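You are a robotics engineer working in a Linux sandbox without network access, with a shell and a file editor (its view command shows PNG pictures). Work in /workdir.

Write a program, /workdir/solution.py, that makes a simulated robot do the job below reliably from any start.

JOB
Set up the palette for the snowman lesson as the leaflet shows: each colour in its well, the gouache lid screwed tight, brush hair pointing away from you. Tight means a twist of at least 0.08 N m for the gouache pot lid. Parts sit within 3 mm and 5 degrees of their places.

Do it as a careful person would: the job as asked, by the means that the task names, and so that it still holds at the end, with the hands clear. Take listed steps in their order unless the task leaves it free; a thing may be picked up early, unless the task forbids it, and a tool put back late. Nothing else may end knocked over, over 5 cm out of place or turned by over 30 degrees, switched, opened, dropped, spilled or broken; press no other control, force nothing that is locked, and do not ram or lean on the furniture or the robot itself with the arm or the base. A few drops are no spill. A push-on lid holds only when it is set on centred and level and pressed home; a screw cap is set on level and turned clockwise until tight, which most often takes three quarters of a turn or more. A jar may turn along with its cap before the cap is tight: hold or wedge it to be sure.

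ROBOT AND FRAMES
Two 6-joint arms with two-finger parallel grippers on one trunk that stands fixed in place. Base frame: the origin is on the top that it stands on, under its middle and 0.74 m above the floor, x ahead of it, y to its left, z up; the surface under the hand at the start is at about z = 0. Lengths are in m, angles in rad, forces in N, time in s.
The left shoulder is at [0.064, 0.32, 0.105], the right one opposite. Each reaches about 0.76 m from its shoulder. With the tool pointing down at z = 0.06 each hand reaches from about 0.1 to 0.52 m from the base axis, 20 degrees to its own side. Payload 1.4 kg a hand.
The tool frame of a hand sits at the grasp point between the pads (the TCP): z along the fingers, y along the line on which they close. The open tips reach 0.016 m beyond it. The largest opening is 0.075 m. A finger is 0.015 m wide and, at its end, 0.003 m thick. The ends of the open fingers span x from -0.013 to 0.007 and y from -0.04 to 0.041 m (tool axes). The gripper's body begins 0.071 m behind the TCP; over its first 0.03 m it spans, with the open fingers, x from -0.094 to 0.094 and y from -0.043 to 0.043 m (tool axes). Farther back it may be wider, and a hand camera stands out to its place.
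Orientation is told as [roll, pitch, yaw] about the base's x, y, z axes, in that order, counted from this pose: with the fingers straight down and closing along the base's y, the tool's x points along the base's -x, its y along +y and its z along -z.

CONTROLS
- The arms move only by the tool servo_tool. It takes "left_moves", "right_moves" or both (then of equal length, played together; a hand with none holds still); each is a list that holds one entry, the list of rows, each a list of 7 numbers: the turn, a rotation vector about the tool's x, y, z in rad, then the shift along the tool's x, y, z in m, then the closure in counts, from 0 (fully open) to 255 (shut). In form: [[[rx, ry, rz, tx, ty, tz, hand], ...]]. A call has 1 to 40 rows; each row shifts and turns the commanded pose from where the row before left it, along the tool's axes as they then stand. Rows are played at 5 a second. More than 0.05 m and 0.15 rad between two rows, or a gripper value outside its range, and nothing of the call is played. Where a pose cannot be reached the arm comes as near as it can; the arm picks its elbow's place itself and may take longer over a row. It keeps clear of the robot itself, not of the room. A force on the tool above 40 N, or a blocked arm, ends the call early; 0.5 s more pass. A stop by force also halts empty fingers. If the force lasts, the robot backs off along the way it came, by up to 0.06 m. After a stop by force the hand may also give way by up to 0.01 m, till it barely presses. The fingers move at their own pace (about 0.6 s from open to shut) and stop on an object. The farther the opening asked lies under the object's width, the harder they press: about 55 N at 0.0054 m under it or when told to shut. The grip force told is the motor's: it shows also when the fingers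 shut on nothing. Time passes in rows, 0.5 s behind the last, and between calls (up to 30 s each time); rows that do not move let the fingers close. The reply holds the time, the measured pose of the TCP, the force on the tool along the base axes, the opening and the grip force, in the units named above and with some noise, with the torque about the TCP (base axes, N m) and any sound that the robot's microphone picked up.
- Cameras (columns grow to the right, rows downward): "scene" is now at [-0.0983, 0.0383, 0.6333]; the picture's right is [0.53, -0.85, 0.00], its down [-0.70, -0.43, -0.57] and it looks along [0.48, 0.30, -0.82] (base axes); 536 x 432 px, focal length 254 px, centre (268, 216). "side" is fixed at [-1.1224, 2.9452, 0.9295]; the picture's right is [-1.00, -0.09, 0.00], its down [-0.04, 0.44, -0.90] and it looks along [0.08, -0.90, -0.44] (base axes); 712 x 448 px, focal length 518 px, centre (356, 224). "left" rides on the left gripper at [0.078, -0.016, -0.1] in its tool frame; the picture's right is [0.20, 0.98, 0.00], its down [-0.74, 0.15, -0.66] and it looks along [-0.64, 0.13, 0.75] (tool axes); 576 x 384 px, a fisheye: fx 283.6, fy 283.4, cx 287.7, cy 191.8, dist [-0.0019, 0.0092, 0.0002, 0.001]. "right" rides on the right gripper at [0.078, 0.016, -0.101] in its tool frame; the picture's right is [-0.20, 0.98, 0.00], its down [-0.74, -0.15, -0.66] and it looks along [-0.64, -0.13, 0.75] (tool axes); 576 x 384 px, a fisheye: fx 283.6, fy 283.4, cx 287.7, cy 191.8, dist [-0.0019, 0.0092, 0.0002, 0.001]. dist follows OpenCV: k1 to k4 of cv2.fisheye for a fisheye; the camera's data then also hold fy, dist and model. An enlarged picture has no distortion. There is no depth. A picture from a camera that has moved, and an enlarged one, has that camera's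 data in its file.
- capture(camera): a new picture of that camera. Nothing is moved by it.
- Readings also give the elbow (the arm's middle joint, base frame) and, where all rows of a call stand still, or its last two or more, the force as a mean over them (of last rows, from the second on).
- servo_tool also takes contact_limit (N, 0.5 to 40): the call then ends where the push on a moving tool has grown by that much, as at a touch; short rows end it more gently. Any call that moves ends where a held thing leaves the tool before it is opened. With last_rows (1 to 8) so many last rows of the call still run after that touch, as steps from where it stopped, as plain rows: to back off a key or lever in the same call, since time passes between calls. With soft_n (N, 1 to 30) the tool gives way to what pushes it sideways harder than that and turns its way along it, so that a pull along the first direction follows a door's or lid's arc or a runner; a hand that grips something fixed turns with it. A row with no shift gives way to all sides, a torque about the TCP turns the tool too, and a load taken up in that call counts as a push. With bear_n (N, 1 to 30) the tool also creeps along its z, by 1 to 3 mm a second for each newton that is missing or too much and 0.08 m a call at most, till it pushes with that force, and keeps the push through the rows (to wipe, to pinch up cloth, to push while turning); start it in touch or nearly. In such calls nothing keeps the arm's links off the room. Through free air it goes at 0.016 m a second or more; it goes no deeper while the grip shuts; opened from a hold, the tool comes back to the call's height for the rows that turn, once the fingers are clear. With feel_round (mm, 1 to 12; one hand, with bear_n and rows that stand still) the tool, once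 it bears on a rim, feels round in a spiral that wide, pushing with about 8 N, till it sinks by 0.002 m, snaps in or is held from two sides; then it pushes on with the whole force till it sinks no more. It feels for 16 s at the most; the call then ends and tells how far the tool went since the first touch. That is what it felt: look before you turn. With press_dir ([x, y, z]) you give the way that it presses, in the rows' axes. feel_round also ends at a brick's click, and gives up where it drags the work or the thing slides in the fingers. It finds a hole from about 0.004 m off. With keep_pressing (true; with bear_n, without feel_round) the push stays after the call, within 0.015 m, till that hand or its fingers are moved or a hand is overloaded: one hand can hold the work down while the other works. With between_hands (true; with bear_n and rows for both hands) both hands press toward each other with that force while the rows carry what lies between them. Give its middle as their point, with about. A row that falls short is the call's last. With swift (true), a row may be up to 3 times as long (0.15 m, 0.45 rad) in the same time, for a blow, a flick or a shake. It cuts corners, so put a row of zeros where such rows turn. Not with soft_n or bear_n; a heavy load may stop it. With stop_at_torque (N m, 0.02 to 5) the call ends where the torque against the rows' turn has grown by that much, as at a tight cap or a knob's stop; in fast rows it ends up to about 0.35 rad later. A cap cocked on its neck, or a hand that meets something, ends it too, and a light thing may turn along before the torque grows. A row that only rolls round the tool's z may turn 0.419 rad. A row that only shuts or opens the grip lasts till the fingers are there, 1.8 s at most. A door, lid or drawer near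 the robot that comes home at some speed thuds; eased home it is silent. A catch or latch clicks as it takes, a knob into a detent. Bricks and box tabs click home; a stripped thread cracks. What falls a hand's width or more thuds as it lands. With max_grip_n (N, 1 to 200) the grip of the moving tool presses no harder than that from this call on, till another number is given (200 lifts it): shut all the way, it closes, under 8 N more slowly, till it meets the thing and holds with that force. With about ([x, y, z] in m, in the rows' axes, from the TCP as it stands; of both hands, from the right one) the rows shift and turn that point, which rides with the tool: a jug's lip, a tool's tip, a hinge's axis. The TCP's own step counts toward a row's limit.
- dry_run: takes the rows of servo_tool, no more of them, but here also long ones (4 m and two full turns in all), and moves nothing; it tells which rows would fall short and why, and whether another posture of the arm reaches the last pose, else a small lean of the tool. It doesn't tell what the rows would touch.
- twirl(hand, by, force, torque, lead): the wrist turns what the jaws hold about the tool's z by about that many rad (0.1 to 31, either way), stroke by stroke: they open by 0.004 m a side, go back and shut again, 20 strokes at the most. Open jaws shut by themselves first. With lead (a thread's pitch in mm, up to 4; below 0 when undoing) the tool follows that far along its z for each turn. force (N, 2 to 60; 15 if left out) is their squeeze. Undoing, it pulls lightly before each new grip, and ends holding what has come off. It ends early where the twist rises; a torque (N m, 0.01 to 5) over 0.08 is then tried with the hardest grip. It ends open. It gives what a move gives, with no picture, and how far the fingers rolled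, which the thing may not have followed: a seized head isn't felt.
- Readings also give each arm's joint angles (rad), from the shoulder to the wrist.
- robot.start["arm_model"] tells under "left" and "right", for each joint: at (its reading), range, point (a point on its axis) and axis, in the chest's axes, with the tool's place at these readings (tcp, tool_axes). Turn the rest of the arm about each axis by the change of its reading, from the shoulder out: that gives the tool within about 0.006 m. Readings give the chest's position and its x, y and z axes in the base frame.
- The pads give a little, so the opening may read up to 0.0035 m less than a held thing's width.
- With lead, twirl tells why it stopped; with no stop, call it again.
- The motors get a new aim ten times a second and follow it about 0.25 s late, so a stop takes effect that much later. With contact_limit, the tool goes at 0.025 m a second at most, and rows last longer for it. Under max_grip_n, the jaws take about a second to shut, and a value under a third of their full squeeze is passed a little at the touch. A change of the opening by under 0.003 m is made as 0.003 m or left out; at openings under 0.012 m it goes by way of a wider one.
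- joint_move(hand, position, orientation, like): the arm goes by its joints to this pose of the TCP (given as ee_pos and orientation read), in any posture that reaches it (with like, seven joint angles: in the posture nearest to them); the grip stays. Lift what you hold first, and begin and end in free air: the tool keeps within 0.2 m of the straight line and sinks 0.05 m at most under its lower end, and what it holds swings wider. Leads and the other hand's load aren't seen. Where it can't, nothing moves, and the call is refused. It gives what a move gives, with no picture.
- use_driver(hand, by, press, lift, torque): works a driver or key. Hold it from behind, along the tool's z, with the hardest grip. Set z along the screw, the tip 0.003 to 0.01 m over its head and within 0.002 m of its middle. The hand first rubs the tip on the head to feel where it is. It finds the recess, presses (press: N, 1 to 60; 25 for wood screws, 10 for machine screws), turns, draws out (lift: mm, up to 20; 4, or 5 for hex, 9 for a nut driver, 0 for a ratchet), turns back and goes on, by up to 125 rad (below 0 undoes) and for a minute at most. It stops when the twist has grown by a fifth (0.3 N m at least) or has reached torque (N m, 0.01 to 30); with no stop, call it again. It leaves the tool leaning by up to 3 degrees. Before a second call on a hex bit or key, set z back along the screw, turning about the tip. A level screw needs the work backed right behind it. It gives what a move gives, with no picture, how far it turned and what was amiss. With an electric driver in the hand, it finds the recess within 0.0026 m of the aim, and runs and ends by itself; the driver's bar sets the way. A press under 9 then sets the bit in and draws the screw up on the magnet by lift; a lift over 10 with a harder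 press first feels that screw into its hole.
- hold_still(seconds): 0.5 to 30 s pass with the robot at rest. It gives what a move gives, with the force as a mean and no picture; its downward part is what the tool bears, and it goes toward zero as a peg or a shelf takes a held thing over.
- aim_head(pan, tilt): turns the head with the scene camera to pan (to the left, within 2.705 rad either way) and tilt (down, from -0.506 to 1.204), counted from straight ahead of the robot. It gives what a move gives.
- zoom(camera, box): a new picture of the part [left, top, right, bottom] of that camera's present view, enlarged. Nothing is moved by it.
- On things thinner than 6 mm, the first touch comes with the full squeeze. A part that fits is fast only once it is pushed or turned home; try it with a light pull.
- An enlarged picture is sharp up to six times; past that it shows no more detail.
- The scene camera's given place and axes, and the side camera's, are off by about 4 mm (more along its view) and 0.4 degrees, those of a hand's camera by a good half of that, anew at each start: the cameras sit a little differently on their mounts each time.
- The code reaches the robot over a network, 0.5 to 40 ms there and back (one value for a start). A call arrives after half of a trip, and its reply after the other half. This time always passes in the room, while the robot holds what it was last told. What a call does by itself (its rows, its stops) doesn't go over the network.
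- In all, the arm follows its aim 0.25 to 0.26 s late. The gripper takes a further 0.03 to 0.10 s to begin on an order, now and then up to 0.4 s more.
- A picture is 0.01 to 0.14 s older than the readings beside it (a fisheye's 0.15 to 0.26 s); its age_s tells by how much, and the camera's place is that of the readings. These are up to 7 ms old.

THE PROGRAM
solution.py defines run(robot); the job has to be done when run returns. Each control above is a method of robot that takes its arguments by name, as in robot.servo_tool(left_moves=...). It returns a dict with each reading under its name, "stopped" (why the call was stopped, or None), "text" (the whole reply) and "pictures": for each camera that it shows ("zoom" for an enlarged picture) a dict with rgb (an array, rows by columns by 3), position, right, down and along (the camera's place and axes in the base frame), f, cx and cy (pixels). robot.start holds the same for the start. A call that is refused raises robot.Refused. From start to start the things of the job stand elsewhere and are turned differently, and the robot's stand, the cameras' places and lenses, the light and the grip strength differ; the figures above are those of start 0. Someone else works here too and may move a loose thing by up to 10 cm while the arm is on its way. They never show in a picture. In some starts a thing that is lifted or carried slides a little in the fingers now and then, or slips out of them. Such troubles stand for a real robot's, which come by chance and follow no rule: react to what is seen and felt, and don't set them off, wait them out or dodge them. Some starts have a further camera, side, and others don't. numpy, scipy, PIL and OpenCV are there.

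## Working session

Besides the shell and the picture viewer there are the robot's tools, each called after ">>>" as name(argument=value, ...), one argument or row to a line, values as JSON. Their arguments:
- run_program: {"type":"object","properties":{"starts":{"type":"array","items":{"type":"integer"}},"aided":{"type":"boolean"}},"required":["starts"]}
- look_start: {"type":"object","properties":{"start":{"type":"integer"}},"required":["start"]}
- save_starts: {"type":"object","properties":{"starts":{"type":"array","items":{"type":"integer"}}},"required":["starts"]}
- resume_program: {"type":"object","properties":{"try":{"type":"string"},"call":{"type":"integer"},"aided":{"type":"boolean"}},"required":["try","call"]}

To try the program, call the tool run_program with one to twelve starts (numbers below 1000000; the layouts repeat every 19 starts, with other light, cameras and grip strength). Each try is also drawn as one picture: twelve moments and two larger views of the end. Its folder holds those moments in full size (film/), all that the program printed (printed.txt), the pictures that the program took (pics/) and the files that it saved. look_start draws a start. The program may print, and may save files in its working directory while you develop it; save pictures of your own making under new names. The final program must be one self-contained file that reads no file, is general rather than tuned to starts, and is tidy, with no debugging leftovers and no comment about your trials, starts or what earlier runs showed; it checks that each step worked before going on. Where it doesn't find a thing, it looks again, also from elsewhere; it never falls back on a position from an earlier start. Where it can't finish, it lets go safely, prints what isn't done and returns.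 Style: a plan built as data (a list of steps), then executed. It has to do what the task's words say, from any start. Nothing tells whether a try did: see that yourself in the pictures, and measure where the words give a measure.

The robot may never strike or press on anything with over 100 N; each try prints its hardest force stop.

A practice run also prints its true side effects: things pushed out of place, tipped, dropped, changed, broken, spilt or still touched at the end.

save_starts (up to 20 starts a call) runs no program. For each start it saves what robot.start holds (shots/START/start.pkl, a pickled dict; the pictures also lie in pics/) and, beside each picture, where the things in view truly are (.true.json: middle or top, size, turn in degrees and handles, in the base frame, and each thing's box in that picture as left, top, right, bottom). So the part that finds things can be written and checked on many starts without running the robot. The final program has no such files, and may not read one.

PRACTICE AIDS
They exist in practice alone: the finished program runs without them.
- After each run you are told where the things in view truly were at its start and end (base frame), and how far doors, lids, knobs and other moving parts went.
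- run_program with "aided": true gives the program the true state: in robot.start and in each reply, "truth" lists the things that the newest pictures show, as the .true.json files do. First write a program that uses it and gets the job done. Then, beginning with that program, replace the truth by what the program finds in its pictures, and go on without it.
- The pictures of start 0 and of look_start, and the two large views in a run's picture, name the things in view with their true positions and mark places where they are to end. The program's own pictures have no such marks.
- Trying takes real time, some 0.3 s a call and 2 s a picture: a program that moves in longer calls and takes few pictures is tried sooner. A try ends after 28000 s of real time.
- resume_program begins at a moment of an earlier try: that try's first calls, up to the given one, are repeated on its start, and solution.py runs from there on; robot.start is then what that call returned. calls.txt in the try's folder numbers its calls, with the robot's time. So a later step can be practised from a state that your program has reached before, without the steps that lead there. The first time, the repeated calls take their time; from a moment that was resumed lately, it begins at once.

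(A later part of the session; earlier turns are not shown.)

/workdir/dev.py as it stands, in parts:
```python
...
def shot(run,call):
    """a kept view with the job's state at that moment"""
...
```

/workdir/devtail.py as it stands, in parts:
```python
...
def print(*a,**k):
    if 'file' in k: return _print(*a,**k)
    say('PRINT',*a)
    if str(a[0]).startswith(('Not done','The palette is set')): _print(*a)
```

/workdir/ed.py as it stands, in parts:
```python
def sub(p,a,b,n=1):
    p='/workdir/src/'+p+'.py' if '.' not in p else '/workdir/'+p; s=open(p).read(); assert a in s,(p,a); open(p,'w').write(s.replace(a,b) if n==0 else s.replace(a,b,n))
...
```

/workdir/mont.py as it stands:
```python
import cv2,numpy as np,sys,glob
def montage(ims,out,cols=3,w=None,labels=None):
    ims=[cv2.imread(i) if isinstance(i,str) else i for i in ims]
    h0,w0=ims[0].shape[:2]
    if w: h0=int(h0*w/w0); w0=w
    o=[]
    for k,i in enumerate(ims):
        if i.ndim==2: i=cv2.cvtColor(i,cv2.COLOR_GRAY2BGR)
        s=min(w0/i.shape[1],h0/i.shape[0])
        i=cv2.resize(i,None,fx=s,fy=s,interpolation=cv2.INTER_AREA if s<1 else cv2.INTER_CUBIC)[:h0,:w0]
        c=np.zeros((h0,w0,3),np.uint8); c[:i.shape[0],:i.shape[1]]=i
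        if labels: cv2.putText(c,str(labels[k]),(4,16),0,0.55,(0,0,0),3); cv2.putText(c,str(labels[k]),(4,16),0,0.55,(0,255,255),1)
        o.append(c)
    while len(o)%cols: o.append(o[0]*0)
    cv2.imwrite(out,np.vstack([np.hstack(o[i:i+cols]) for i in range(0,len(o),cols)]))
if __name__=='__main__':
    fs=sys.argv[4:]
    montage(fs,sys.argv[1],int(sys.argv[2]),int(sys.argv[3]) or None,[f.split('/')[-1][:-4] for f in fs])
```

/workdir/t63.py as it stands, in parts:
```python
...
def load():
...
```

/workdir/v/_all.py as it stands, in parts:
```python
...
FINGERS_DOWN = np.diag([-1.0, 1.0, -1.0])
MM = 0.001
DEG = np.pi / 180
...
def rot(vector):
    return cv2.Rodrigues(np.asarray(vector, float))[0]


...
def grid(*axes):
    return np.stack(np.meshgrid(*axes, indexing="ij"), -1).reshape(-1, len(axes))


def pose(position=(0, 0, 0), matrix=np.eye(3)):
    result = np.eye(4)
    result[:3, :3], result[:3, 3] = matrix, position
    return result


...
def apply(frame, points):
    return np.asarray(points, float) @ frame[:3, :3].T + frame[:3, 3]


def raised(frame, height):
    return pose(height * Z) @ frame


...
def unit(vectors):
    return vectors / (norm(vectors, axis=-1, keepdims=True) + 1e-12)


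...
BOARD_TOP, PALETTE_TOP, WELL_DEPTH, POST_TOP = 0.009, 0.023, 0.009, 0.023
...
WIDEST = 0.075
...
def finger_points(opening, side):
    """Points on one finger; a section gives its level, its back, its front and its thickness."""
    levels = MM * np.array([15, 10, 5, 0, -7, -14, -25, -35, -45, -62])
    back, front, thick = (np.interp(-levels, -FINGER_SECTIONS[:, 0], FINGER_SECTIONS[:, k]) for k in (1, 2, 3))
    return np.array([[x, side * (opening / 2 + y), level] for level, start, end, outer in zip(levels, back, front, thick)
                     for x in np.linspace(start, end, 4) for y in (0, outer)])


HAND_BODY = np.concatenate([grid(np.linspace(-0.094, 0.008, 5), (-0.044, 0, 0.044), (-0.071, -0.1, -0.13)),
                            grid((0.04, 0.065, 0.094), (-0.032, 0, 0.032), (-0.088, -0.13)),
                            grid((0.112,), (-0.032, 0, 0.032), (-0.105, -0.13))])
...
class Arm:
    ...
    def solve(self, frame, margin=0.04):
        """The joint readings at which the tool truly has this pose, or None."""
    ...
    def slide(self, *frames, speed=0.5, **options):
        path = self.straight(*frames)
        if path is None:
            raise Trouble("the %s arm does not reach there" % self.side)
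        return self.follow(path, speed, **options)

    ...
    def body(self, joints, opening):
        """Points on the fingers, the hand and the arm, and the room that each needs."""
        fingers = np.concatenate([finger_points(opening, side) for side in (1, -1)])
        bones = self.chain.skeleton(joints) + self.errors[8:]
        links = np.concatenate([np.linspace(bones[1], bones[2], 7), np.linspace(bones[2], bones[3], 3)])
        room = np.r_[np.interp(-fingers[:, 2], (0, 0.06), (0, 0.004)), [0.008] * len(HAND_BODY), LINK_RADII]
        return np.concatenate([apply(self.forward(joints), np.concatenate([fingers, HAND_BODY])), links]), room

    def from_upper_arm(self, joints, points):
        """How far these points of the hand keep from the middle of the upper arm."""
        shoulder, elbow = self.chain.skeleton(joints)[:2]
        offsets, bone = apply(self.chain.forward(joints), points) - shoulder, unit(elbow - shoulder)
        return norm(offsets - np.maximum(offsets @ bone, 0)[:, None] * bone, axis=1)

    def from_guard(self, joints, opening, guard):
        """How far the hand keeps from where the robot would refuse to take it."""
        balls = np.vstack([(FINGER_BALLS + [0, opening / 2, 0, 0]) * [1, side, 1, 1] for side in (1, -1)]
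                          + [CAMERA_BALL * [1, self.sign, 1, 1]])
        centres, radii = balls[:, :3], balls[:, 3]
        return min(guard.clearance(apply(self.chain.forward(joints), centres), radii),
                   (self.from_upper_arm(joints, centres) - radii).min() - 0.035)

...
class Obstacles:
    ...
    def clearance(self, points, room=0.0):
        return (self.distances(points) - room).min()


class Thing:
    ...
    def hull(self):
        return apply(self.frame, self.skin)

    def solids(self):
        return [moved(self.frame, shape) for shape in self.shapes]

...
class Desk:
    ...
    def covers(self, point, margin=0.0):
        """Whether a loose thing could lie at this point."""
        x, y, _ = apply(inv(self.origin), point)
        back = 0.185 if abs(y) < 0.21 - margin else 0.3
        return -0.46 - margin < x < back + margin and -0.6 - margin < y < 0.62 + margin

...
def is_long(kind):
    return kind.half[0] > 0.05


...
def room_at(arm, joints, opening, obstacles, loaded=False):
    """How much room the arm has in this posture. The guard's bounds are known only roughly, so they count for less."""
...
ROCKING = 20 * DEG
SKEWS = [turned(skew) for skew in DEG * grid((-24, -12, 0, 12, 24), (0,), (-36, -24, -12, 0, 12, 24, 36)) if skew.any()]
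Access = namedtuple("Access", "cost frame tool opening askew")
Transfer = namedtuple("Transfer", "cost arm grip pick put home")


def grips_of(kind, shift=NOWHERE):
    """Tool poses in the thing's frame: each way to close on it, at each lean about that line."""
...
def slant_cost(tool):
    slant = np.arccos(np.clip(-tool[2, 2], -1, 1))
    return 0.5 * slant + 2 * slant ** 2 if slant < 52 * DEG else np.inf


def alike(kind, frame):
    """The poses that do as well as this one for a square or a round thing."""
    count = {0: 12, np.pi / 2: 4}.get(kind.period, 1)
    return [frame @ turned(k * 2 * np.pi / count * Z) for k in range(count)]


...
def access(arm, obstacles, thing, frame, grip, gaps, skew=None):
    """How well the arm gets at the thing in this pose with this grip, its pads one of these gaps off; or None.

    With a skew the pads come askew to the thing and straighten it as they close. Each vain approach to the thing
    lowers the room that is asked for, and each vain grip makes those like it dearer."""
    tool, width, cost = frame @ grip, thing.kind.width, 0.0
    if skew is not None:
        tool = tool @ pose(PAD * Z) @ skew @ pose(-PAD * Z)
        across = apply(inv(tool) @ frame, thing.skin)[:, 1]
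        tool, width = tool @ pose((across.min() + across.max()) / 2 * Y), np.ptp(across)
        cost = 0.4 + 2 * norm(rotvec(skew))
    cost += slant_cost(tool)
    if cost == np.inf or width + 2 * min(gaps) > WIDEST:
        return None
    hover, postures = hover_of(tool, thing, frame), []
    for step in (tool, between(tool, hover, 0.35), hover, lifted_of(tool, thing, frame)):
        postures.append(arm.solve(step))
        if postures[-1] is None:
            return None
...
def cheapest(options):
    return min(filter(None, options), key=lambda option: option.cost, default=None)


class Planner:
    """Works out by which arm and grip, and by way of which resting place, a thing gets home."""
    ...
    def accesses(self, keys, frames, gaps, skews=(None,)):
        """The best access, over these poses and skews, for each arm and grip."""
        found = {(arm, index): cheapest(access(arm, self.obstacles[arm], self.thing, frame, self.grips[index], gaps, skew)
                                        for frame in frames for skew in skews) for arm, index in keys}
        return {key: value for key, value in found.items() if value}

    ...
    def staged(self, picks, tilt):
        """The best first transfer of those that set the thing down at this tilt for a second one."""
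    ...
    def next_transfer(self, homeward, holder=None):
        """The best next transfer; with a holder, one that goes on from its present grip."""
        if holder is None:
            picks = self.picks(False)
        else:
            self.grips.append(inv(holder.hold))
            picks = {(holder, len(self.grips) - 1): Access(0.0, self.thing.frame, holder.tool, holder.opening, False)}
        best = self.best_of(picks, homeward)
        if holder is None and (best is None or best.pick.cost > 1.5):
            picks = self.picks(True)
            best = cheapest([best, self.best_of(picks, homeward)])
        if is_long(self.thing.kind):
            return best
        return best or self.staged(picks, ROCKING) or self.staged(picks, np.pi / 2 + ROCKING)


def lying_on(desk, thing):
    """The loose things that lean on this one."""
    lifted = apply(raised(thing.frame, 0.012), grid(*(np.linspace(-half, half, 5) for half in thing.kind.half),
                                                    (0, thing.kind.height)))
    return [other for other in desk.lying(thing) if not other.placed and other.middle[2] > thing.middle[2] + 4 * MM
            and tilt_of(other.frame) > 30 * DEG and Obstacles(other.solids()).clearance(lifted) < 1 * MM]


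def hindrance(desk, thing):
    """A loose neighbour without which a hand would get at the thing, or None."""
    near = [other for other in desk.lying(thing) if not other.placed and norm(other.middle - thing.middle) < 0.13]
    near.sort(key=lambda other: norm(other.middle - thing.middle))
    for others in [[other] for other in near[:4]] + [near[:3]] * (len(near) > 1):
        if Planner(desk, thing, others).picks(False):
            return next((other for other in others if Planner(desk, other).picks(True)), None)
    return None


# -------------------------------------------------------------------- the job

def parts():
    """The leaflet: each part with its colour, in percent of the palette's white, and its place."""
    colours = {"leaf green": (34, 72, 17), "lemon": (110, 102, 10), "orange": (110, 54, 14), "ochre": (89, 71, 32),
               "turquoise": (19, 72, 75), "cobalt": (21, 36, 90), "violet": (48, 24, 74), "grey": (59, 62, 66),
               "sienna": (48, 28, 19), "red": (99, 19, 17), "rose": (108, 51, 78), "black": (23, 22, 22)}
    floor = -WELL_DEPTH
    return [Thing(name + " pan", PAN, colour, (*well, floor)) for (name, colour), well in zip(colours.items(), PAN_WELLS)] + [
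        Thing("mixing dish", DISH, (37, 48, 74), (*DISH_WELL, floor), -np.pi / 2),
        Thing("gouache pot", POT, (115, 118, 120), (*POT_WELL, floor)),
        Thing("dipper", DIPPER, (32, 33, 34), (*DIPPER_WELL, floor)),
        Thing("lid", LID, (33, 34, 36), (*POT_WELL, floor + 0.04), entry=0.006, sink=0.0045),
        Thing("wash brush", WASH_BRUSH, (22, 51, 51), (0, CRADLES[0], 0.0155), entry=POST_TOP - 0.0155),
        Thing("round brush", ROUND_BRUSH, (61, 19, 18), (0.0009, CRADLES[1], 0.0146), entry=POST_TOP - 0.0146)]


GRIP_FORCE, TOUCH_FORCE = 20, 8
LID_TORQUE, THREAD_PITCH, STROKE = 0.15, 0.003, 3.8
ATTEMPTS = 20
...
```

>>> resume_program(
  try="025_start89",
  call=273,
)

```text
start 89: the program ran to its end; ended at 561 s after 225 calls; force stops 0; side effects: none; picture: runs/026_start89/film.png
truly, at the start (base frame, m): ochre paint pan middle [0.419, 0.003, 0.02], turned -90.0 degrees; orange paint pan middle [0.363, -0.063, 0.02], turned -92.0 degrees; lemon paint pan middle [0.486, 0.071, 0.02], turned -87.0 degrees; leaf green paint pan middle [0.309, 0.004, 0.02], turned -124.0 degrees; turquoise paint pan middle [0.504, 0.123, 0.02], turned -98.0 degrees; cobalt paint pan middle [0.126, -0.152, 0.011], turned -131.0 degrees; violet paint pan middle [0.225, 0.03, 0.02], turned -160.0 degrees; grey paint pan middle [0.498, -0.001, 0.02], turned 85.0 degrees; sienna paint pan middle [0.301, 0.082, 0.02], turned 70.0 degrees; red paint pan middle [0.437, -0.086, 0.02], turned -2.0 degrees; rose paint pan middle [0.042, -0.174, 0.011], turned -63.0 degrees; black paint pan middle [0.41, 0.087, 0.02], turned 3.0 degrees; mixing dish middle [0.3, -0.585, 0.02], turned 0.0 degrees; steel dipper middle [0.44, -0.618, 0.032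], turned 85.0 degrees; square gouache pot middle [0.215, -0.098, 0.032], turned -74.0 degrees; teal wash brush middle [0.349, -0.675, 0.029], turned 0.0 degrees
truly, at the end (base frame, m): ochre paint pan middle [0.278, -0.23, 0.025], turned -91.0 degrees; orange paint pan middle [0.326, -0.229, 0.025], turned -90.0 degrees; lemon paint pan middle [0.374, -0.229, 0.025], turned 0.0 degrees; leaf green paint pan middle [0.422, -0.23, 0.025], turned 180.0 degrees; turquoise paint pan middle [0.423, -0.284, 0.025], turned 0.0 degrees; cobalt paint pan middle [0.422, -0.329, 0.025], turned 179.0 degrees; violet paint pan middle [0.422, -0.373, 0.025], turned -180.0 degrees; grey paint pan middle [0.422, -0.417, 0.025], turned 90.0 degrees; sienna paint pan middle [0.278, -0.285, 0.025], turned 0.0 degrees; red paint pan middle [0.277, -0.33, 0.025], turned 0.0 degrees; rose paint pan middle [0.042, -0.174, 0.011], turned -63.0 degrees; black paint pan middle [0.41, 0.087, 0.02], turned 3.0 degrees; mixing dish middle [0.3, -0.585, 0.02], turned 0.0 degrees; steel dipper middle [0.44, -0.618, 0.032], turned 85.0 degrees; square gouache pot middle [0.215, -0.098, 0.032], turned -74.0 degrees; teal wash brush middle [0.349, -0.675, 0.029], turned 0.0 degrees
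```

```bash
cd /workdir; cat runs/026_start89/trace.txt | tail -14 | cut -c1-150; OMP_NUM_THREADS=1 python - <<'E'
import pickle,re,collections
o=pickle.load(open('runs/026_start89/dry.pkl','rb'))
for draw in dict.fromkeys(x[0] for x in o):
    print('==',draw)
    for x in [x for x in o if x[0]==draw][:14]:
        m=re.search(r'row ([\d, ]+)\(row (\d+): ([^;]*)',x[7])
        print(x[1],'%.2f'%x[2],tuple(map(int,x[3])),'g %.1f'%(x[4]*1e3),'op %.0f'%(x[5]*1e3),(m[1][:14]+'..'+m[1][-4:]+m[3][-12:]) if m else x[7][:30])
E
```

```text
[275 475s 535] None 36 candidates 18
[293 475s 554] None 18 0
[293 475s 567] 025_start73 35 candidates 31
[324 475s 597] 025_start73 31 6
[324 475s 612] 025_start74 42 candidates 39
[363 475s 651] 025_start74 39 0
[363 475s 664] 025_start75 57 candidates 54
[417 475s 706] 025_start75 54 5
[417 475s 716] 025_start88 36 candidates 14
[431 475s 727] 025_start88 14 0
[431 475s 740] 025_start71 67 candidates 67
[498 475s 790] 025_start71 67 11
[498 475s 790] 223
== None
right 1.98 (53, 6, -12, 0) g -10.8 op 54 23, 24 .. 24 robot's body
right 2.27 (53, 11, -12, 0) g -5.9 op 54 23, 24 .. 24 robot's body
right 2.28 (54, 11, -12, -12) g -10.9 op 58 22, 23, 24 .. 24 robot's body
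right 3.00 (18, 6, 12, -36) g -9.3 op 56 8, 9, 10, 11, .. 24 robot's body
right 3.02 (18, 11, 12, -36) g -3.5 op 65 22, 23, 24 .. 24 robot's body
left 3.32 (17, 11, 12, 0) g -2.8 op 45 11, 12, 13, 14.. 24 robot's body
right 3.33 (16, 11, 12, -24) g -10.8 op 51 22, 23, 24 .. 24 robot's body
left 3.34 (16, 11, 12, 0) g -1.6 op 45 12, 13, 14, 15.. 24 robot's body
left 3.44 (93, -11, -12, 0) g -1.1 op 46 22, 23, 24 .. 24 robot's body
right 3.58 (19, 11, 12, -36) g -5.9 op 56 8, 9, 10, 11, .. 24 robot's body
left 3.64 (15, 11, 12, 0) g -0.6 op 46 13, 14, 22, 23.. 24 robot's body
left 3.67 (14, 11, 0, 0) g -2.1 op 41 22, 23, 24 .. 24 robot's body
left 3.95 (94, -11, -12, -12) g -0.5 op 48 23, 24 .. 24 robot's body
right 4.10 (15, 11, 0, -36) g -8.9 op 56 23, 24 .. 24 robot's body
== 025_start73
right 1.84 (53, 0, -12, 0) g -7.5 op 54 12, 13, 14, 15.. 24 robot's body
right 2.20 (54, 11, -12, -12) g -5.7 op 58 11, 12, 13, 14.. 24 robot's body
right 2.21 (54, 6, -12, -12) g -6.8 op 49 22, 23, 24 .. 24 robot's body
right 2.44 (53, 11, 0, -24) g -9.8 op 60 8, 9, 10, 11, .. 24 robot's body
right 2.74 (54, 11, 0, -24) g -10.8 op 59 8, 9, 10, 11, .. 24 robot's body
right 2.91 (52, 11, 12, -24) g -9.2 op 60 8, 9, 10, 11, .. 24 robot's body
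right 2.95 (18, 6, 12, -36) g -3.5 op 56 8, 9, 10, 11, .. 24 robot's body
right 2.96 (18, 11, 12, -36) g 0.9 op 65 8, 9, 10, 11, .. 24 robot's body
right 2.97 (17, 11, 12, -24) g -4.8 op 53 22, 23, 24 .. 24 robot's body
right 3.01 (18, 11, 12, -24) g -4.8 op 53 22, 23, 24 .. 24 robot's body
right 3.01 (17, 11, 12, -36) g 0.1 op 63 every row is in reach
right 3.02 (17, 6, 12, -36) g -4.1 op 54 23, 24 .. 24 robot's body
right 3.06 (53, 11, -12, 24) g -1.2 op 62 24 ..24 robot's body
right 3.10 (54, 11, -12, -24) g -8.6 op 53 10, 11, 12, 13.. 24 robot's body
== 025_start74
right 1.95 (54, 6, -12, -12) g -1.2 op 58 10, 11, 12, 13.. 24 robot's body
right 2.18 (53, 6, 0, -12) g -8.9 op 55 8, 9, 10, 11, .. 24 robot's body
right 2.19 (54, 11, -12, -12) g -0.2 op 58 9, 10, 11, 12,.. 24 robot's body
right 2.33 (53, 11, 0, -12) g -6.5 op 55 8, 9, 10, 11, .. 24 robot's body
right 2.40 (54, 11, 0, -24) g -7.1 op 59 8, 9, 10, 11, .. 24 robot's body
right 2.43 (53, 11, 0, -24) g 0.4 op 60 8, 9, 10, 11, .. 24 robot's body
right 2.47 (53, 6, 0, -24) g -3.0 op 60 8, 9, 10, 11, .. 24 robot's body
right 2.57 (53, 0, -12, 0) g -7.0 op 54 10, 11, 12, 13.. 24 robot's body
right 2.68 (17, 11, 12, -12) g -8.4 op 49 22, 23, 24 .. 24 robot's body
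right 2.82 (17, 11, 12, 0) g -8.5 op 45 22, 23, 24 .. 24 robot's body
right 2.87 (18, 11, 12, -24) g -8.5 op 53 8, 9, 10, 11, .. 24 robot's body
right 2.90 (52, 11, 12, -24) g -1.6 op 60 8, 9, 10, 11, .. 24 robot's body
right 2.91 (17, 6, 12, -24) g -10.8 op 53 22, 23, 24 .. 24 robot's body
right 2.94 (18, 6, 12, -36) g -9.4 op 56 8, 9, 10, 11, .. 24 robot's body
== 025_start75
right 2.00 (54, 6, -12, -12) g 5.4 op 58 11, 12, 13, 14.. 24 robot's body
right 2.15 (54, 11, -12, -12) g 6.7 op 58 10, 11, 12, 13.. 24 robot's body
right 2.38 (53, 6, 0, -24) g 2.0 op 60 8, 9, 10, 11, .. 24 robot's body
right 2.39 (53, 11, 0, -24) g 6.4 op 60 8, 9, 10, 11, .. 24 robot's body
right 2.42 (53, 11, 0, -12) g 2.0 op 55 8, 9, 10, 11, .. 24 robot's body
right 2.51 (54, 11, 0, -24) g -0.1 op 59 8, 9, 10, 11, .. 24 robot's body
right 2.52 (52, 11, 12, 0) g 5.1 op 54 8, 9, 10, 11, .. 24 robot's body
right 2.58 (53, 6, 0, -12) g -0.7 op 55 8, 9, 10, 11, .. 24 robot's body
right 2.76 (17, 11, 12, -12) g 2.0 op 49 22, 23, 24 .. 24 robot's body
right 2.78 (51, 6, 12, -12) g -0.3 op 58 8, 9, 10, 11, .. 24 robot's body
right 2.83 (18, 11, 12, -24) g 4.0 op 53 8, 9, 10, 11, .. 24 robot's body
right 2.87 (52, 11, 12, -24) g 5.7 op 60 8, 9, 10, 11, .. 24 robot's body
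right 2.91 (18, 6, 12, -36) g 4.0 op 56 8, 9, 10, 11, .. 24 robot's body
right 2.92 (17, 11, 12, -24) g 4.2 op 53 22, 23, 24 .. 24 robot's body
== 025_start88
right 2.04 (53, 6, -12, 0) g -10.0 op 54 23, 24 .. 24 robot's body
right 2.29 (54, 6, -12, -12) g -11.7 op 58 23, 24 .. 24 robot's body
right 2.33 (53, 11, -12, 0) g -8.2 op 54 23, 24 .. 24 robot's body
right 2.35 (54, 11, -12, -12) g -9.2 op 58 23, 24 .. 24 robot's body
left 3.46 (14, 11, 0, 0) g -10.7 op 41 22, 23, 24 .. 24 robot's body
left 3.50 (15, 11, 12, 0) g -10.0 op 46 12, 13, 14, 15.. 24 robot's body
right 3.64 (19, 11, 12, -36) g -6.3 op 56 8, 9, 10, 11, .. 24 robot's body
left 3.74 (94, -11, -12, 0) g -9.2 op 46 23, 24 .. 24 robot's body
left 3.86 (94, -11, -12, -12) g -10.8 op 48 22, 23, 24 .. 24 robot's body
right 3.90 (19, 6, 12, -36) g -8.2 op 56 8, 9, 10, 11, .. 24 robot's body
left 4.00 (14, 11, 12, 12) g -6.8 op 46 23, 24 .. 24 robot's body
left 4.00 (94, -11, -12, 12) g -11.5 op 46 23, 24 .. 24 robot's body
left 4.03 (14, 11, 12, 0) g -7.6 op 46 23, 24 .. 24 robot's body
left 4.24 (15, 11, 12, 12) g -10.3 op 47 23, 24 .. 24 robot's body
== 025_start71
right 1.96 (54, 6, -12, -12) g 10.0 op 58 9, 10, 11, 12,.. 24 robot's body
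right 2.14 (54, 11, -12, -12) g 11.4 op 58 8, 9, 10, 11, .. 24 robot's body
right 2.25 (52, 6, 12, 0) g 3.1 op 54 8, 9, 10, 11, .. 24 robot's body
right 2.26 (53, 11, 0, -12) g 6.7 op 55 8, 9, 10, 11, .. 24 robot's body
right 2.36 (53, 11, 0, -24) g 9.3 op 60 8, 9, 10, 11, .. 24 robot's body
right 2.39 (53, 6, 0, -12) g 4.0 op 55 8, 9, 10, 11, .. 24 robot's body
right 2.40 (53, 6, 0, -24) g 4.6 op 60 8, 9, 10, 11, .. 24 robot's body
right 2.44 (54, 11, 0, -24) g 4.9 op 59 8, 9, 10, 11, .. 24 robot's body
right 2.54 (52, 11, 12, 0) g -0.4 op 54 8, 9, 10, 11, .. 24 robot's body
right 2.69 (17, 11, 12, -12) g 5.9 op 49 22, 23, 24 .. 24 robot's body
right 2.75 (51, 6, 12, -12) g -4.6 op 58 8, 9, 10, 11, .. 24 robot's body
right 2.80 (18, 11, 12, -24) g 9.0 op 53 8, 9, 10, 11, .. 24 robot's body
right 2.84 (52, 11, 12, -24) g 8.4 op 60 8, 9, 10, 11, .. 24 robot's body
right 2.88 (18, 6, 12, -36) g 9.6 op 56 8, 9, 10, 11, .. 24 robot's body
```

```bash
cd /workdir && cp -r src v/src_run025 && cat ed.py && grep -n "approaches" src/*.py devtail.py && sed -n 278,292p src/i_job.py && grep -n "def close_fit" -A22 src/f_finding.py
```

```text
def sub(p,a,b,n=1):
    p='/workdir/src/'+p+'.py' if '.' not in p else '/workdir/'+p; s=open(p).read(); assert a in s,(p,a); open(p,'w').write(s.replace(a,b) if n==0 else s.replace(a,b,n))
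def cut(p,a,b,new):
    p='/workdir/src/'+p+'.py' if '.' not in p else '/workdir/'+p; s=open(p).read(); i=s.index(a); j=s.index(b,i) if b else len(s); open(p,'w').write(s[:i]+new+s[j:])
src/e_desk.py:65:        self.refuted, self.missed, self.approaches = [], [], 0
src/h_grasps.py:85:    least = (2 - 1.3 * min(thing.approaches, 3)) * MM
src/i_job.py:254:        thing.approaches += 1
src/i_job.py:284:        thing.approaches = 0
devtail.py:49:        things={n:dict(frame=t.frame,placed=t.placed,doubtful=t.doubtful,refuted=list(t.refuted),missed=list(t.missed),approaches=t.approaches) for n,t in job.things.items()},
        self.grasp(arm, thing, tool, transfer.pick.opening)
        miss = apply(inv(arm.tool), tool[:3, 3]) * [1, 0, 1]
        arm.load, arm.hold, arm.mishaps = thing, pose(miss) @ inv(transfer.grip), 0
        arm.slide(raised(arm.tool, 0.01), lifted_of(tool, thing, thing.frame))
        self.check_grip(arm)
        thing.missed.pop()
        thing.approaches = 0

    def grasp(self, arm, thing, tool, opening):
        hover = hover_of(tool, thing, thing.frame)
        arm.open_to(opening)
        arm.slide(hover)
        arm.slide(between(tool, hover, 0.5), speed=0.4)
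        arm.slide(tool, speed=0.12, contact_limit=TOUCH_FORCE)
        if gap(arm.tool, tool)[0] > 3.5 * MM:
105:def close_fit(desk, view, kind, point, fit):
106-    """This fit of a close view, or a better one near the point in whatever stance."""
107-    fit = vetted(desk, view, fit)
108-    for tilts in [LEVEL, LEVEL, LEVEL, TIPPED] if is_long(kind) else [STANDING] + falls_of(kind):
109-        if fit.score < (LIKELY if is_brush(kind) and tilts == TIPPED else SURE):
110-            fit = best_fit([fit, locate(desk, view, kind, point, max(0.025, kind.half[0] / 2), tilts, CLOSE_UP)], None)
111-            point = middle_of(kind, fit.frame) if is_long(kind) and fit.score > DOUBTFUL else point
112-    return fit
113-
114-
115-def fit_in_place(view, thing, home):
116-    """The best fit of a thing that should sit at this pose; a lid may be screwed down, a brush slid or reversed."""
117-    model, spread = above(thing.kind.edges, 1.5 * MM - thing.home[2, 3]), np.repeat([2 * MM, 2 * DEG], 3)
118-    guesses = [raised(home, -depth) for depth in np.arange(0, thing.sink + 1 * MM, 2.2 * MM)]
119-    if is_brush(thing.kind):
120-        guesses = [home @ pose(shift * MM * X, rot(yaw * Z)) for shift, yaw in grid(range(-15, 16, 3), (0, np.pi))]
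121-        spread = 0.3 * np.array(FLAT)
122-    return best_fit([refine([view], model, guess, guess, spread, (6, 4, 3, 2, 2)) for guess in guesses], home)
123-
124-
125-def fit_in_hand(view, thing, guess, pad):
126-    """The fit of a thing between the pads, where it may have slid or swung, or be held crookedly."""
127-    model, brush = thing.kind.edges, is_brush(thing.kind)
```

```bash
cd /workdir && cat > e35.py <<'E'
from ed import *
sub('h_grasps','''grid((-24, -12, 0, 12, 24), (0,), (-36, -24, -12, 0, 12, 24, 36)) if skew.any()]''','''grid((-12, 0, 12), (0,), (-36, -24, -12, 0, 12, 24, 36)) if skew.any()]
AWKWARD = 2.4''')
sub('h_grasps','''Transfer = namedtuple("Transfer", "cost arm grip pick put home")
''','''Transfer = namedtuple("Transfer", "cost arm grip pick put home")
Nudge = namedtuple("Nudge", "cost arm turn shift")
NUDGE_OPENING, NUDGE_HOVER = 0.014, 0.05
''')
sub('h_grasps','''    With a skew the pads come askew to the thing and straighten it as they close. Each vain approach to the thing
    lowers the room that is asked for, and each vain grip makes those like it dearer."""''','''    With a skew the pads come askew to the thing and straighten it as they close. Each vain grip makes those like
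    it dearer."""''')
sub('h_grasps','''        tool, width = tool @ pose((across.min() + across.max()) / 2 * Y), np.ptp(across)
''','''        tool = tool @ pose((across.min() + across.max()) / 2 * Y + 0.4 * width * abs(skew[2, 1]) * Z)
        width = np.ptp(across)
''')
sub('h_grasps','''    least = (2 - 1.3 * min(thing.approaches, 3)) * MM
    if room < least or min(room_at(arm, joints, opening, obstacles) for joints in postures[2:]) < least:
        return None
    slack = np.abs(np.array(postures)[..., None] - arm.chain.limits).min()
    cost += 0.4 * max(0, 1 - slack / 0.25) + max(0, 1 - room / min(max(gaps), 5 * MM)) + max(0, 1 - room / (2 * MM))
    cost += sum(2.5 / (1 + (shift / 0.015) ** 4 + (turn / (20 * DEG)) ** 2)
                for shift, turn in (gap(tool, other) for other in thing.missed))
    return Access(cost, frame, tool, min(opening, WIDEST), skew is not None)
''','''    least = (2 - 0.7 * min(thing.approaches, 3)) * MM
    if room < least or min(room_at(arm, joints, opening, obstacles) for joints in postures[2:]) < least:
        return None
    cost += limit_cost(arm, postures) + repeat_cost(thing, tool)
    cost += max(0, 1 - room / min(max(gaps), 5 * MM)) + max(0, 1 - room / (2 * MM))
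    return Access(cost, frame, tool, min(opening, WIDEST), skew is not None)


def nudge_start(thing, turn, shift):
    """The pose, low behind the thing, from which fingers that are turned so push it along this shift."""
    tool = pose(thing.middle * [1, 1, 0] + (thing.hull[:, 2].min() + 0.011) * Z - 0.01 * turn[:, 2], turn)
    fingers = apply(tool, np.concatenate([finger_points(NUDGE_OPENING, side) for side in (1, -1)]))
    own = Obstacles(thing.solids())
    back = next(back for back in np.arange(0.02, 1, 0.004) if own.clearance(fingers - back * unit(shift)) > 6 * MM)
    return pose(-back * unit(shift)) @ tool
''')
sub('h_grasps','''def alike(kind''','''def limit_cost(arm, postures):
    slack = np.abs(np.array(postures)[..., None] - arm.chain.limits).min()
    return 0.4 * max(0, 1 - slack / 0.25)


def repeat_cost(thing, tool):
    return sum(2.5 / (1 + (shift / 0.015) ** 4 + (turn / (20 * DEG)) ** 2)
               for shift, turn in (gap(tool, other) for other in thing.missed))


def alike(kind''')
sub('h_grasps','''        return best or self.staged(picks, ROCKING) or self.staged(picks, np.pi / 2 + ROCKING)
''','''        return best or self.staged(picks, ROCKING) or self.staged(picks, np.pi / 2 + ROCKING)

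    def slides(self):
        """The shifts by which the thing can slide over its ground to where it is easy to grip, with their costs."""
        desk, thing = self.desk, self.thing
        obstacles, ground = self.obstacles[desk.arms[0]], desk.ground(thing.middle)
        sides = apply(raised(thing.frame, ground + 3 * MM - thing.hull[:, 2].min()), thing.skin)
        needed = min(obstacles.clearance(sides), 2.5 * MM) - 1.5 * MM
        for heading in np.arange(0, 360, 20) * DEG:
            for length in np.arange(0.01, 0.105, 0.01):
                shift = length * rot(heading * Z) @ X
                if (obstacles.clearance(sides + shift) < needed or not desk.covers(thing.middle + shift, -0.05)
                        or desk.ground(thing.middle + shift + 0.02 * unit(shift)) != ground):
                    break
                pick = length > 0.035 and cheapest(self.accesses(self.keys, [pose(shift) @ thing.frame],
                                                                 self.PICK_GAPS).values())
                if pick and pick.cost < 1:
                    yield pick.cost + 6 * length, shift + 0.01 * unit(shift)
                    break

    def nudge_by(self, arm, turn, shift):
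        """How well this arm's fingers, turned so, push the thing by the shift; or None."""
        start, postures = nudge_start(self.thing, turn, shift), []
        for step in (raised(start, NUDGE_HOVER), start, pose(shift / 2) @ start, pose(shift) @ start):
            postures.append(arm.solve(step))
            if postures[-1] is None:
                return None
        room = min(room_at(arm, joints, NUDGE_OPENING if k else WIDEST, self.obstacles[arm])
                   for k, joints in enumerate(postures))
        across = abs(turn[:, 1] @ unit(shift))
        cost = 0.5 * slant_cost(start) + limit_cost(arm, postures) + repeat_cost(self.thing, start) + 0.6 * across
        return Nudge(cost + 2 * max(0, 1 - room / (6 * MM)), arm, turn, shift) if room > 2 * MM else None

    def next_nudge(self):
        """The best push that gets a small thing out of a cramped place, or None."""
        if is_long(self.thing.kind) or self.desk.ground(self.thing.middle) == PALETTE_TOP:
            return None
        options = []
        for cost, shift in sorted(self.slides(), key=lambda slide: slide[0])[:6]:
            heading = np.arctan2(shift[1], shift[0])
            for spin, roll, pitch in DEG * grid(range(0, 360, 45), (-20, 0, 20), (-35, -18, 0, 18, 35)):
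                turn = rot((heading + spin) * Z) @ rot(pitch * Y) @ rot(roll * X) @ FINGERS_DOWN
                nudges = filter(None, (self.nudge_by(arm, turn, shift) for arm in self.desk.arms))
                options += [nudge._replace(cost=nudge.cost + cost) for nudge in nudges]
        return cheapest(options)
''')
E
python e35.py && cat > t92.py <<'E'
# nudges for the rose pan of layout 13 under several error draws
from dev import *
import time
v,job=shot('025_start89',276); thing=job.things['rose pan']; thing.missed=[]; thing.approaches=0
for draw in ['025_start%d'%s for s in (89,73,74,75,88,71)]+['023_start%d'%s for s in (59,61,67,70)]:
    st=pickle.load(open(sorted(glob.glob('/workdir/runs/%s/states/*.pkl'%draw))[-1],'rb'))
    for a,d in zip(job.arms,st['arms']): a.errors,a.footing=d['errors'],d['footing']
    shift=st['desk'][0][:3,3]-[.35,round((st['desk'][0][1,3]-.285)/.05)*.05+.285,PALETTE_TOP]
    job.desk.origin=job.desk.palette=pose(np.array([.35,-.315,PALETTE_TOP])+shift)
    thing.frame=pose(np.array([.042,-.174,0.0])+shift,rot(27*DEG*Z))
    t0=time.time(); P=Planner(job.desk,thing); tr=P.next_transfer(True); t1=time.time()
    P=Planner(job.desk,thing); sl=list(P.slides()); t2=time.time(); n=P.next_nudge()
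    print(draw,tr and '%s %.1f'%(tr.arm.side,tr.pick.cost),[(round(np.arctan2(s[1],s[0])/DEG),round(norm(s)*100)) for c,s in sl],'%.0f %.0f %.0f s'%(t1-t0,t2-t1,time.time()-t2))
    if n:
        s=nudge_start(thing,n.turn,n.shift)
        print('    ',n.arm.side,'%.2f'%n.cost,(n.shift*1e3).round(),'start',(s[:3,3]*1e3).round(),'x',n.turn[:,0].round(2),'z',n.turn[:,2].round(2),'g',[round(1e3*n.arm.from_guard(n.arm.solve(f),o,job.desk.guard)) for f,o in ((raised(s,.05),.075),(s,.014),(pose(n.shift/2)@s,.014),(pose(n.shift)@s,.014))])
E
OMP_NUM_THREADS=1 python t92.py
```

```text
025_start89 None [(0, 6), (20, 5), (40, 5), (60, 5), (80, 5), (100, 5), (120, 5), (140, 5), (160, 6), (180, 8), (-160, 9)] 6 4 7 s
025_start73 None [(0, 6), (20, 5), (40, 5), (60, 5), (80, 5), (100, 5), (120, 5), (140, 5), (160, 5), (180, 6), (-160, 8)] 6 4 8 s
025_start74 None [(0, 6), (20, 5), (40, 5), (60, 5), (80, 5), (100, 5), (120, 5), (140, 5), (160, 5), (180, 6), (-160, 7)] 6 3 6 s
025_start75 None [(0, 6), (20, 5), (40, 5), (60, 5), (80, 5), (100, 5), (120, 5), (140, 5), (160, 5), (180, 5), (-160, 5)] 6 3 6 s
025_start88 None [(0, 6), (20, 6), (40, 5), (60, 5), (80, 5), (100, 5), (120, 5), (140, 5), (160, 5), (180, 9), (-160, 11)] 5 4 6 s
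025_start71 None [(0, 6), (20, 5), (40, 5), (60, 5), (80, 5), (100, 5), (120, 5), (140, 5), (160, 5), (180, 5), (-160, 5)] 7 3 6 s
023_start59 None [(0, 6), (20, 5), (40, 5), (60, 5), (80, 5), (100, 5), (120, 5), (140, 5), (160, 5), (180, 5), (-160, 7)] 7 3 7 s
023_start61 right 1.4 [(0, 5), (20, 5), (40, 5), (60, 5), (80, 5), (100, 5), (120, 5), (140, 5), (160, 5), (180, 5), (-160, 6)] 6 3 6 s
     right 1.62 [47. 17.  0.] start [  21. -176.   20.] x [0.94 0.34 0.  ] z [ 0.12 -0.32 -0.94] g [9, 9, 10, 14]
023_start67 None [(0, 6), (20, 5), (40, 5), (60, 5), (80, 5), (100, 5), (120, 5), (140, 5), (160, 5), (180, 5), (-160, 6)] 6 3 7 s
023_start70 left 2.9 [(0, 6), (20, 5), (40, 5), (60, 5), (80, 5), (100, 5), (120, 5), (140, 5), (160, 5), (180, 8)] 6 3 6 s
```

```bash
cd /workdir && python - <<'E'
from ed import *
sub('h_grasps','''        for cost, shift in sorted(self.slides(), key=lambda slide: slide[0])[:6]:''','''        for cost, shift in self.slides():''')
E
sed -i 's/\[(round(np.arctan2(s\[1\],s\[0\])\/DEG),round(norm(s)\*100)) for c,s in sl\],//' t92.py; OMP_NUM_THREADS=1 python t92.py
```

```text
025_start89 None 6 4 9 s
025_start73 None 6 3 10 s
     right 1.92 [60.  0.  0.] start [   9. -163.   20.] x [ 1. -0.  0.] z [-0.   -0.34 -0.94] g [15, 7, 6, 5]
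025_start74 None 6 3 9 s
     right 2.40 [-60.   0.   0.] start [  72. -165.   20.] x [-1.  0.  0.] z [-0.   -0.34 -0.94] g [13, 3, 2, 1]
025_start75 None 6 3 9 s
     right 1.79 [47. 17.  0.] start [  13. -178.   20.] x [0.94 0.34 0.  ] z [ 0.12 -0.32 -0.94] g [14, 8, 9, 13]
025_start88 None 5 4 9 s
025_start71 None 6 3 8 s
     right 1.73 [-50.   0.   0.] start [  76. -171.   20.] x [-1.  0.  0.] z [-0.   -0.34 -0.94] g [9, 14, 14, 16]
023_start59 None 6 3 8 s
     right 1.86 [47. 17.  0.] start [  15. -184.   20.] x [0.94 0.34 0.  ] z [ 0.12 -0.32 -0.94] g [13, 6, 4, 8]
023_start61 right 1.4 5 2 8 s
     right 1.62 [47. 17.  0.] start [  21. -176.   20.] x [0.94 0.34 0.  ] z [ 0.12 -0.32 -0.94] g [9, 9, 10, 14]
023_start67 None 5 3 8 s
     right 2.20 [47. 17.  0.] start [ -10. -183.   20.] x [-0.94 -0.34  0.  ] z [ 0.12 -0.32 -0.94] g [17, 8, 3, 4]
023_start70 left 2.9 5 2 8 s
```

```bash
cd /workdir && cat > t93.py <<'E'
from dev import *
import time,_all
v,job=shot('025_start89',276); thing=job.things['rose pan']; thing.missed=[]; thing.approaches=0
for draw in ['025_start%d'%s for s in (89,88,74)]+['023_start70']:
    st=pickle.load(open(sorted(glob.glob('/workdir/runs/%s/states/*.pkl'%draw))[-1],'rb'))
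    for a,d in zip(job.arms,st['arms']): a.errors,a.footing=d['errors'],d['footing']
    shift=st['desk'][0][:3,3]-[.35,round((st['desk'][0][1,3]-.285)/.05)*.05+.285,PALETTE_TOP]
    job.desk.origin=job.desk.palette=pose(np.array([.35,-.315,PALETTE_TOP])+shift)
    thing.frame=pose(np.array([.042,-.174,0.0])+shift,rot(27*DEG*Z))
    P=Planner(job.desk,thing); res=[]; print(draw,[(a.errors*np.r_[[1/DEG]*8,[1e3]*3]).round(1) for a in job.arms][1])
    for op in (0,.014):
      _all.NUDGE_OPENING=op
      for heading,L in ((0,.05),(20,.05),(40,.05),(160,.05),(180,.06),(140,.05)):
        s=L*rot(heading*DEG*Z)@X
        for spin,roll,pitch in DEG*grid(range(0,360,30),(-36,-18,0,18,36),(-36,-18,0,18,36)):
            turn=rot((heading*DEG+spin)*Z)@rot(pitch*Y)@rot(roll*X)@FINGERS_DOWN
            start=_all.nudge_start(thing,turn,s)
            for arm in job.arms:
                js=[arm.solve(f) for f in (raised(start,.05),start,pose(s/2)@start,pose(s)@start)]
                if any(j is None for j in js): continue
                g=min(arm.from_guard(j,op,job.desk.guard) for j in js)
                if g<0: continue
                ph=min(P.obstacles[arm].clearance(*arm.body(j,op)) for j in js); ua=min(arm.from_upper_arm(j+arm.errors[:6],HAND_BODY).min()-.042 for j in js)
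                res.append((min(g*.4+.0016,ph,ua),arm.side,op,heading,round(spin/DEG),round(roll/DEG),round(pitch/DEG),round(g*1e3),round(ph*1e3,1),round(ua*1e3)))
    res.sort(reverse=True)
    for r in res[:6]+[r for r in res if r[1]=='left'][:2]+[r for r in res if r[2]>0][:2]: print('   %.1f'%(r[0]*1e3),r[1:])
E
OMP_NUM_THREADS=1 python t93.py
```

```text
025_start89 [ 0.2  1.  -0.2 -4.3  0.7  2.9 -0.2 -1.5  7.2  1.1  0.2]
   3.5 ('left', 0, 180, 180, -18, 18, 14, np.float64(3.5), 226)
   3.3 ('right', 0, 0, 180, 18, 18, 4, np.float64(3.6), 49)
   3.1 ('right', 0, 180, 0, 18, 18, 4, np.float64(3.6), 50)
   3.0 ('right', 0, 180, 180, -18, 18, 3, np.float64(3.6), 50)
   2.9 ('right', 0, 0, 0, -18, 18, 3, np.float64(3.2), 50)
   2.9 ('right', 0, 0, 150, 0, 36, 4, np.float64(2.9), 12)
   3.5 ('left', 0, 180, 180, -18, 18, 14, np.float64(3.5), 226)
   2.7 ('left', 0, 180, 180, -36, 18, 15, np.float64(2.7), 258)
   1.5 ('left', 0.014, 0, 0, -18, 18, 8, np.float64(1.5), 247)
   1.5 ('left', 0.014, 180, 180, -18, 18, 7, np.float64(1.5), 226)
025_start88 [ 0.5  0.4 -0.2 -6.2  1.6 -2.7 -0.2 -1.  -3.8  8.1  0.5]
   2.8 ('left', 0, 180, 180, -18, 18, 3, np.float64(3.5), 230)
   2.7 ('left', 0, 180, 180, -36, 18, 7, np.float64(2.7), 260)
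   2.4 ('left', 0, 180, 210, 0, 36, 2, np.float64(2.8), 233)
   -0.4 ('left', 0.014, 180, 180, -36, 18, 1, np.float64(-0.4), 260)
   -4.6 ('left', 0, 0, 0, -18, 36, 3, np.float64(-4.6), 240)
   -5.2 ('right', 0, 0, 30, 0, 36, 6, np.float64(-5.2), 21)
   2.8 ('left', 0, 180, 180, -18, 18, 3, np.float64(3.5), 230)
   2.7 ('left', 0, 180, 180, -36, 18, 7, np.float64(2.7), 260)
   -0.4 ('left', 0.014, 180, 180, -36, 18, 1, np.float64(-0.4), 260)
   -17.7 ('left', 0.014, 40, 120, 0, 36, 2, np.float64(-17.7), 131)
025_start74 [ 0.3  0.2 -0.2 -1.8  1.3 -2.8  0.  -0.4 -6.8  5.   0.5]
   4.5 ('right', 0, 0, 0, -18, 0, 7, np.float64(5.5), 44)
   4.5 ('right', 0, 180, 180, -18, 0, 7, np.float64(5.5), 44)
   4.1 ('left', 0, 180, 210, 0, 18, 11, np.float64(4.1), 214)
   3.6 ('right', 0, 0, 30, 0, 18, 5, np.float64(4.1), 30)
   3.6 ('right', 0, 180, 210, -18, 18, 6, np.float64(3.6), 35)
   3.6 ('right', 0, 180, 180, -18, -18, 6, np.float64(3.6), 44)
   4.1 ('left', 0, 180, 210, 0, 18, 11, np.float64(4.1), 214)
   3.6 ('left', 0, 0, 0, -18, 18, 17, np.float64(3.6), 248)
   2.8 ('left', 0.014, 180, 210, 0, 36, 7, np.float64(2.8), 229)
   2.8 ('right', 0.014, 180, 210, 0, 36, 3, np.float64(2.9), 8)
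023_start70 [ 0.6  0.9 -0.2 -4.3  0.7  3.2 -0.2 -1.3 10.   5.5  0.1]
   3.6 ('right', 0, 0, 180, 18, 18, 6, np.float64(3.6), 52)
   3.6 ('right', 0, 180, 0, 18, 18, 6, np.float64(3.6), 52)
   3.6 ('right', 0, 180, 180, -18, 18, 5, np.float64(3.6), 52)
   3.5 ('left', 0, 180, 180, -18, 18, 15, np.float64(3.5), 226)
   3.4 ('right', 0, 0, 180, 18, -18, 5, np.float64(3.6), 50)
   3.4 ('right', 0, 0, 0, -18, 18, 5, np.float64(3.4), 52)
   3.5 ('left', 0, 180, 180, -18, 18, 15, np.float64(3.5), 226)
   3.0 ('left', 0, 0, 0, -18, 18, 15, np.float64(3.0), 246)
   1.5 ('left', 0.014, 0, 0, -18, 18, 9, np.float64(1.5), 246)
   1.5 ('left', 0.014, 180, 180, -18, 18, 8, np.float64(1.5), 226)
```

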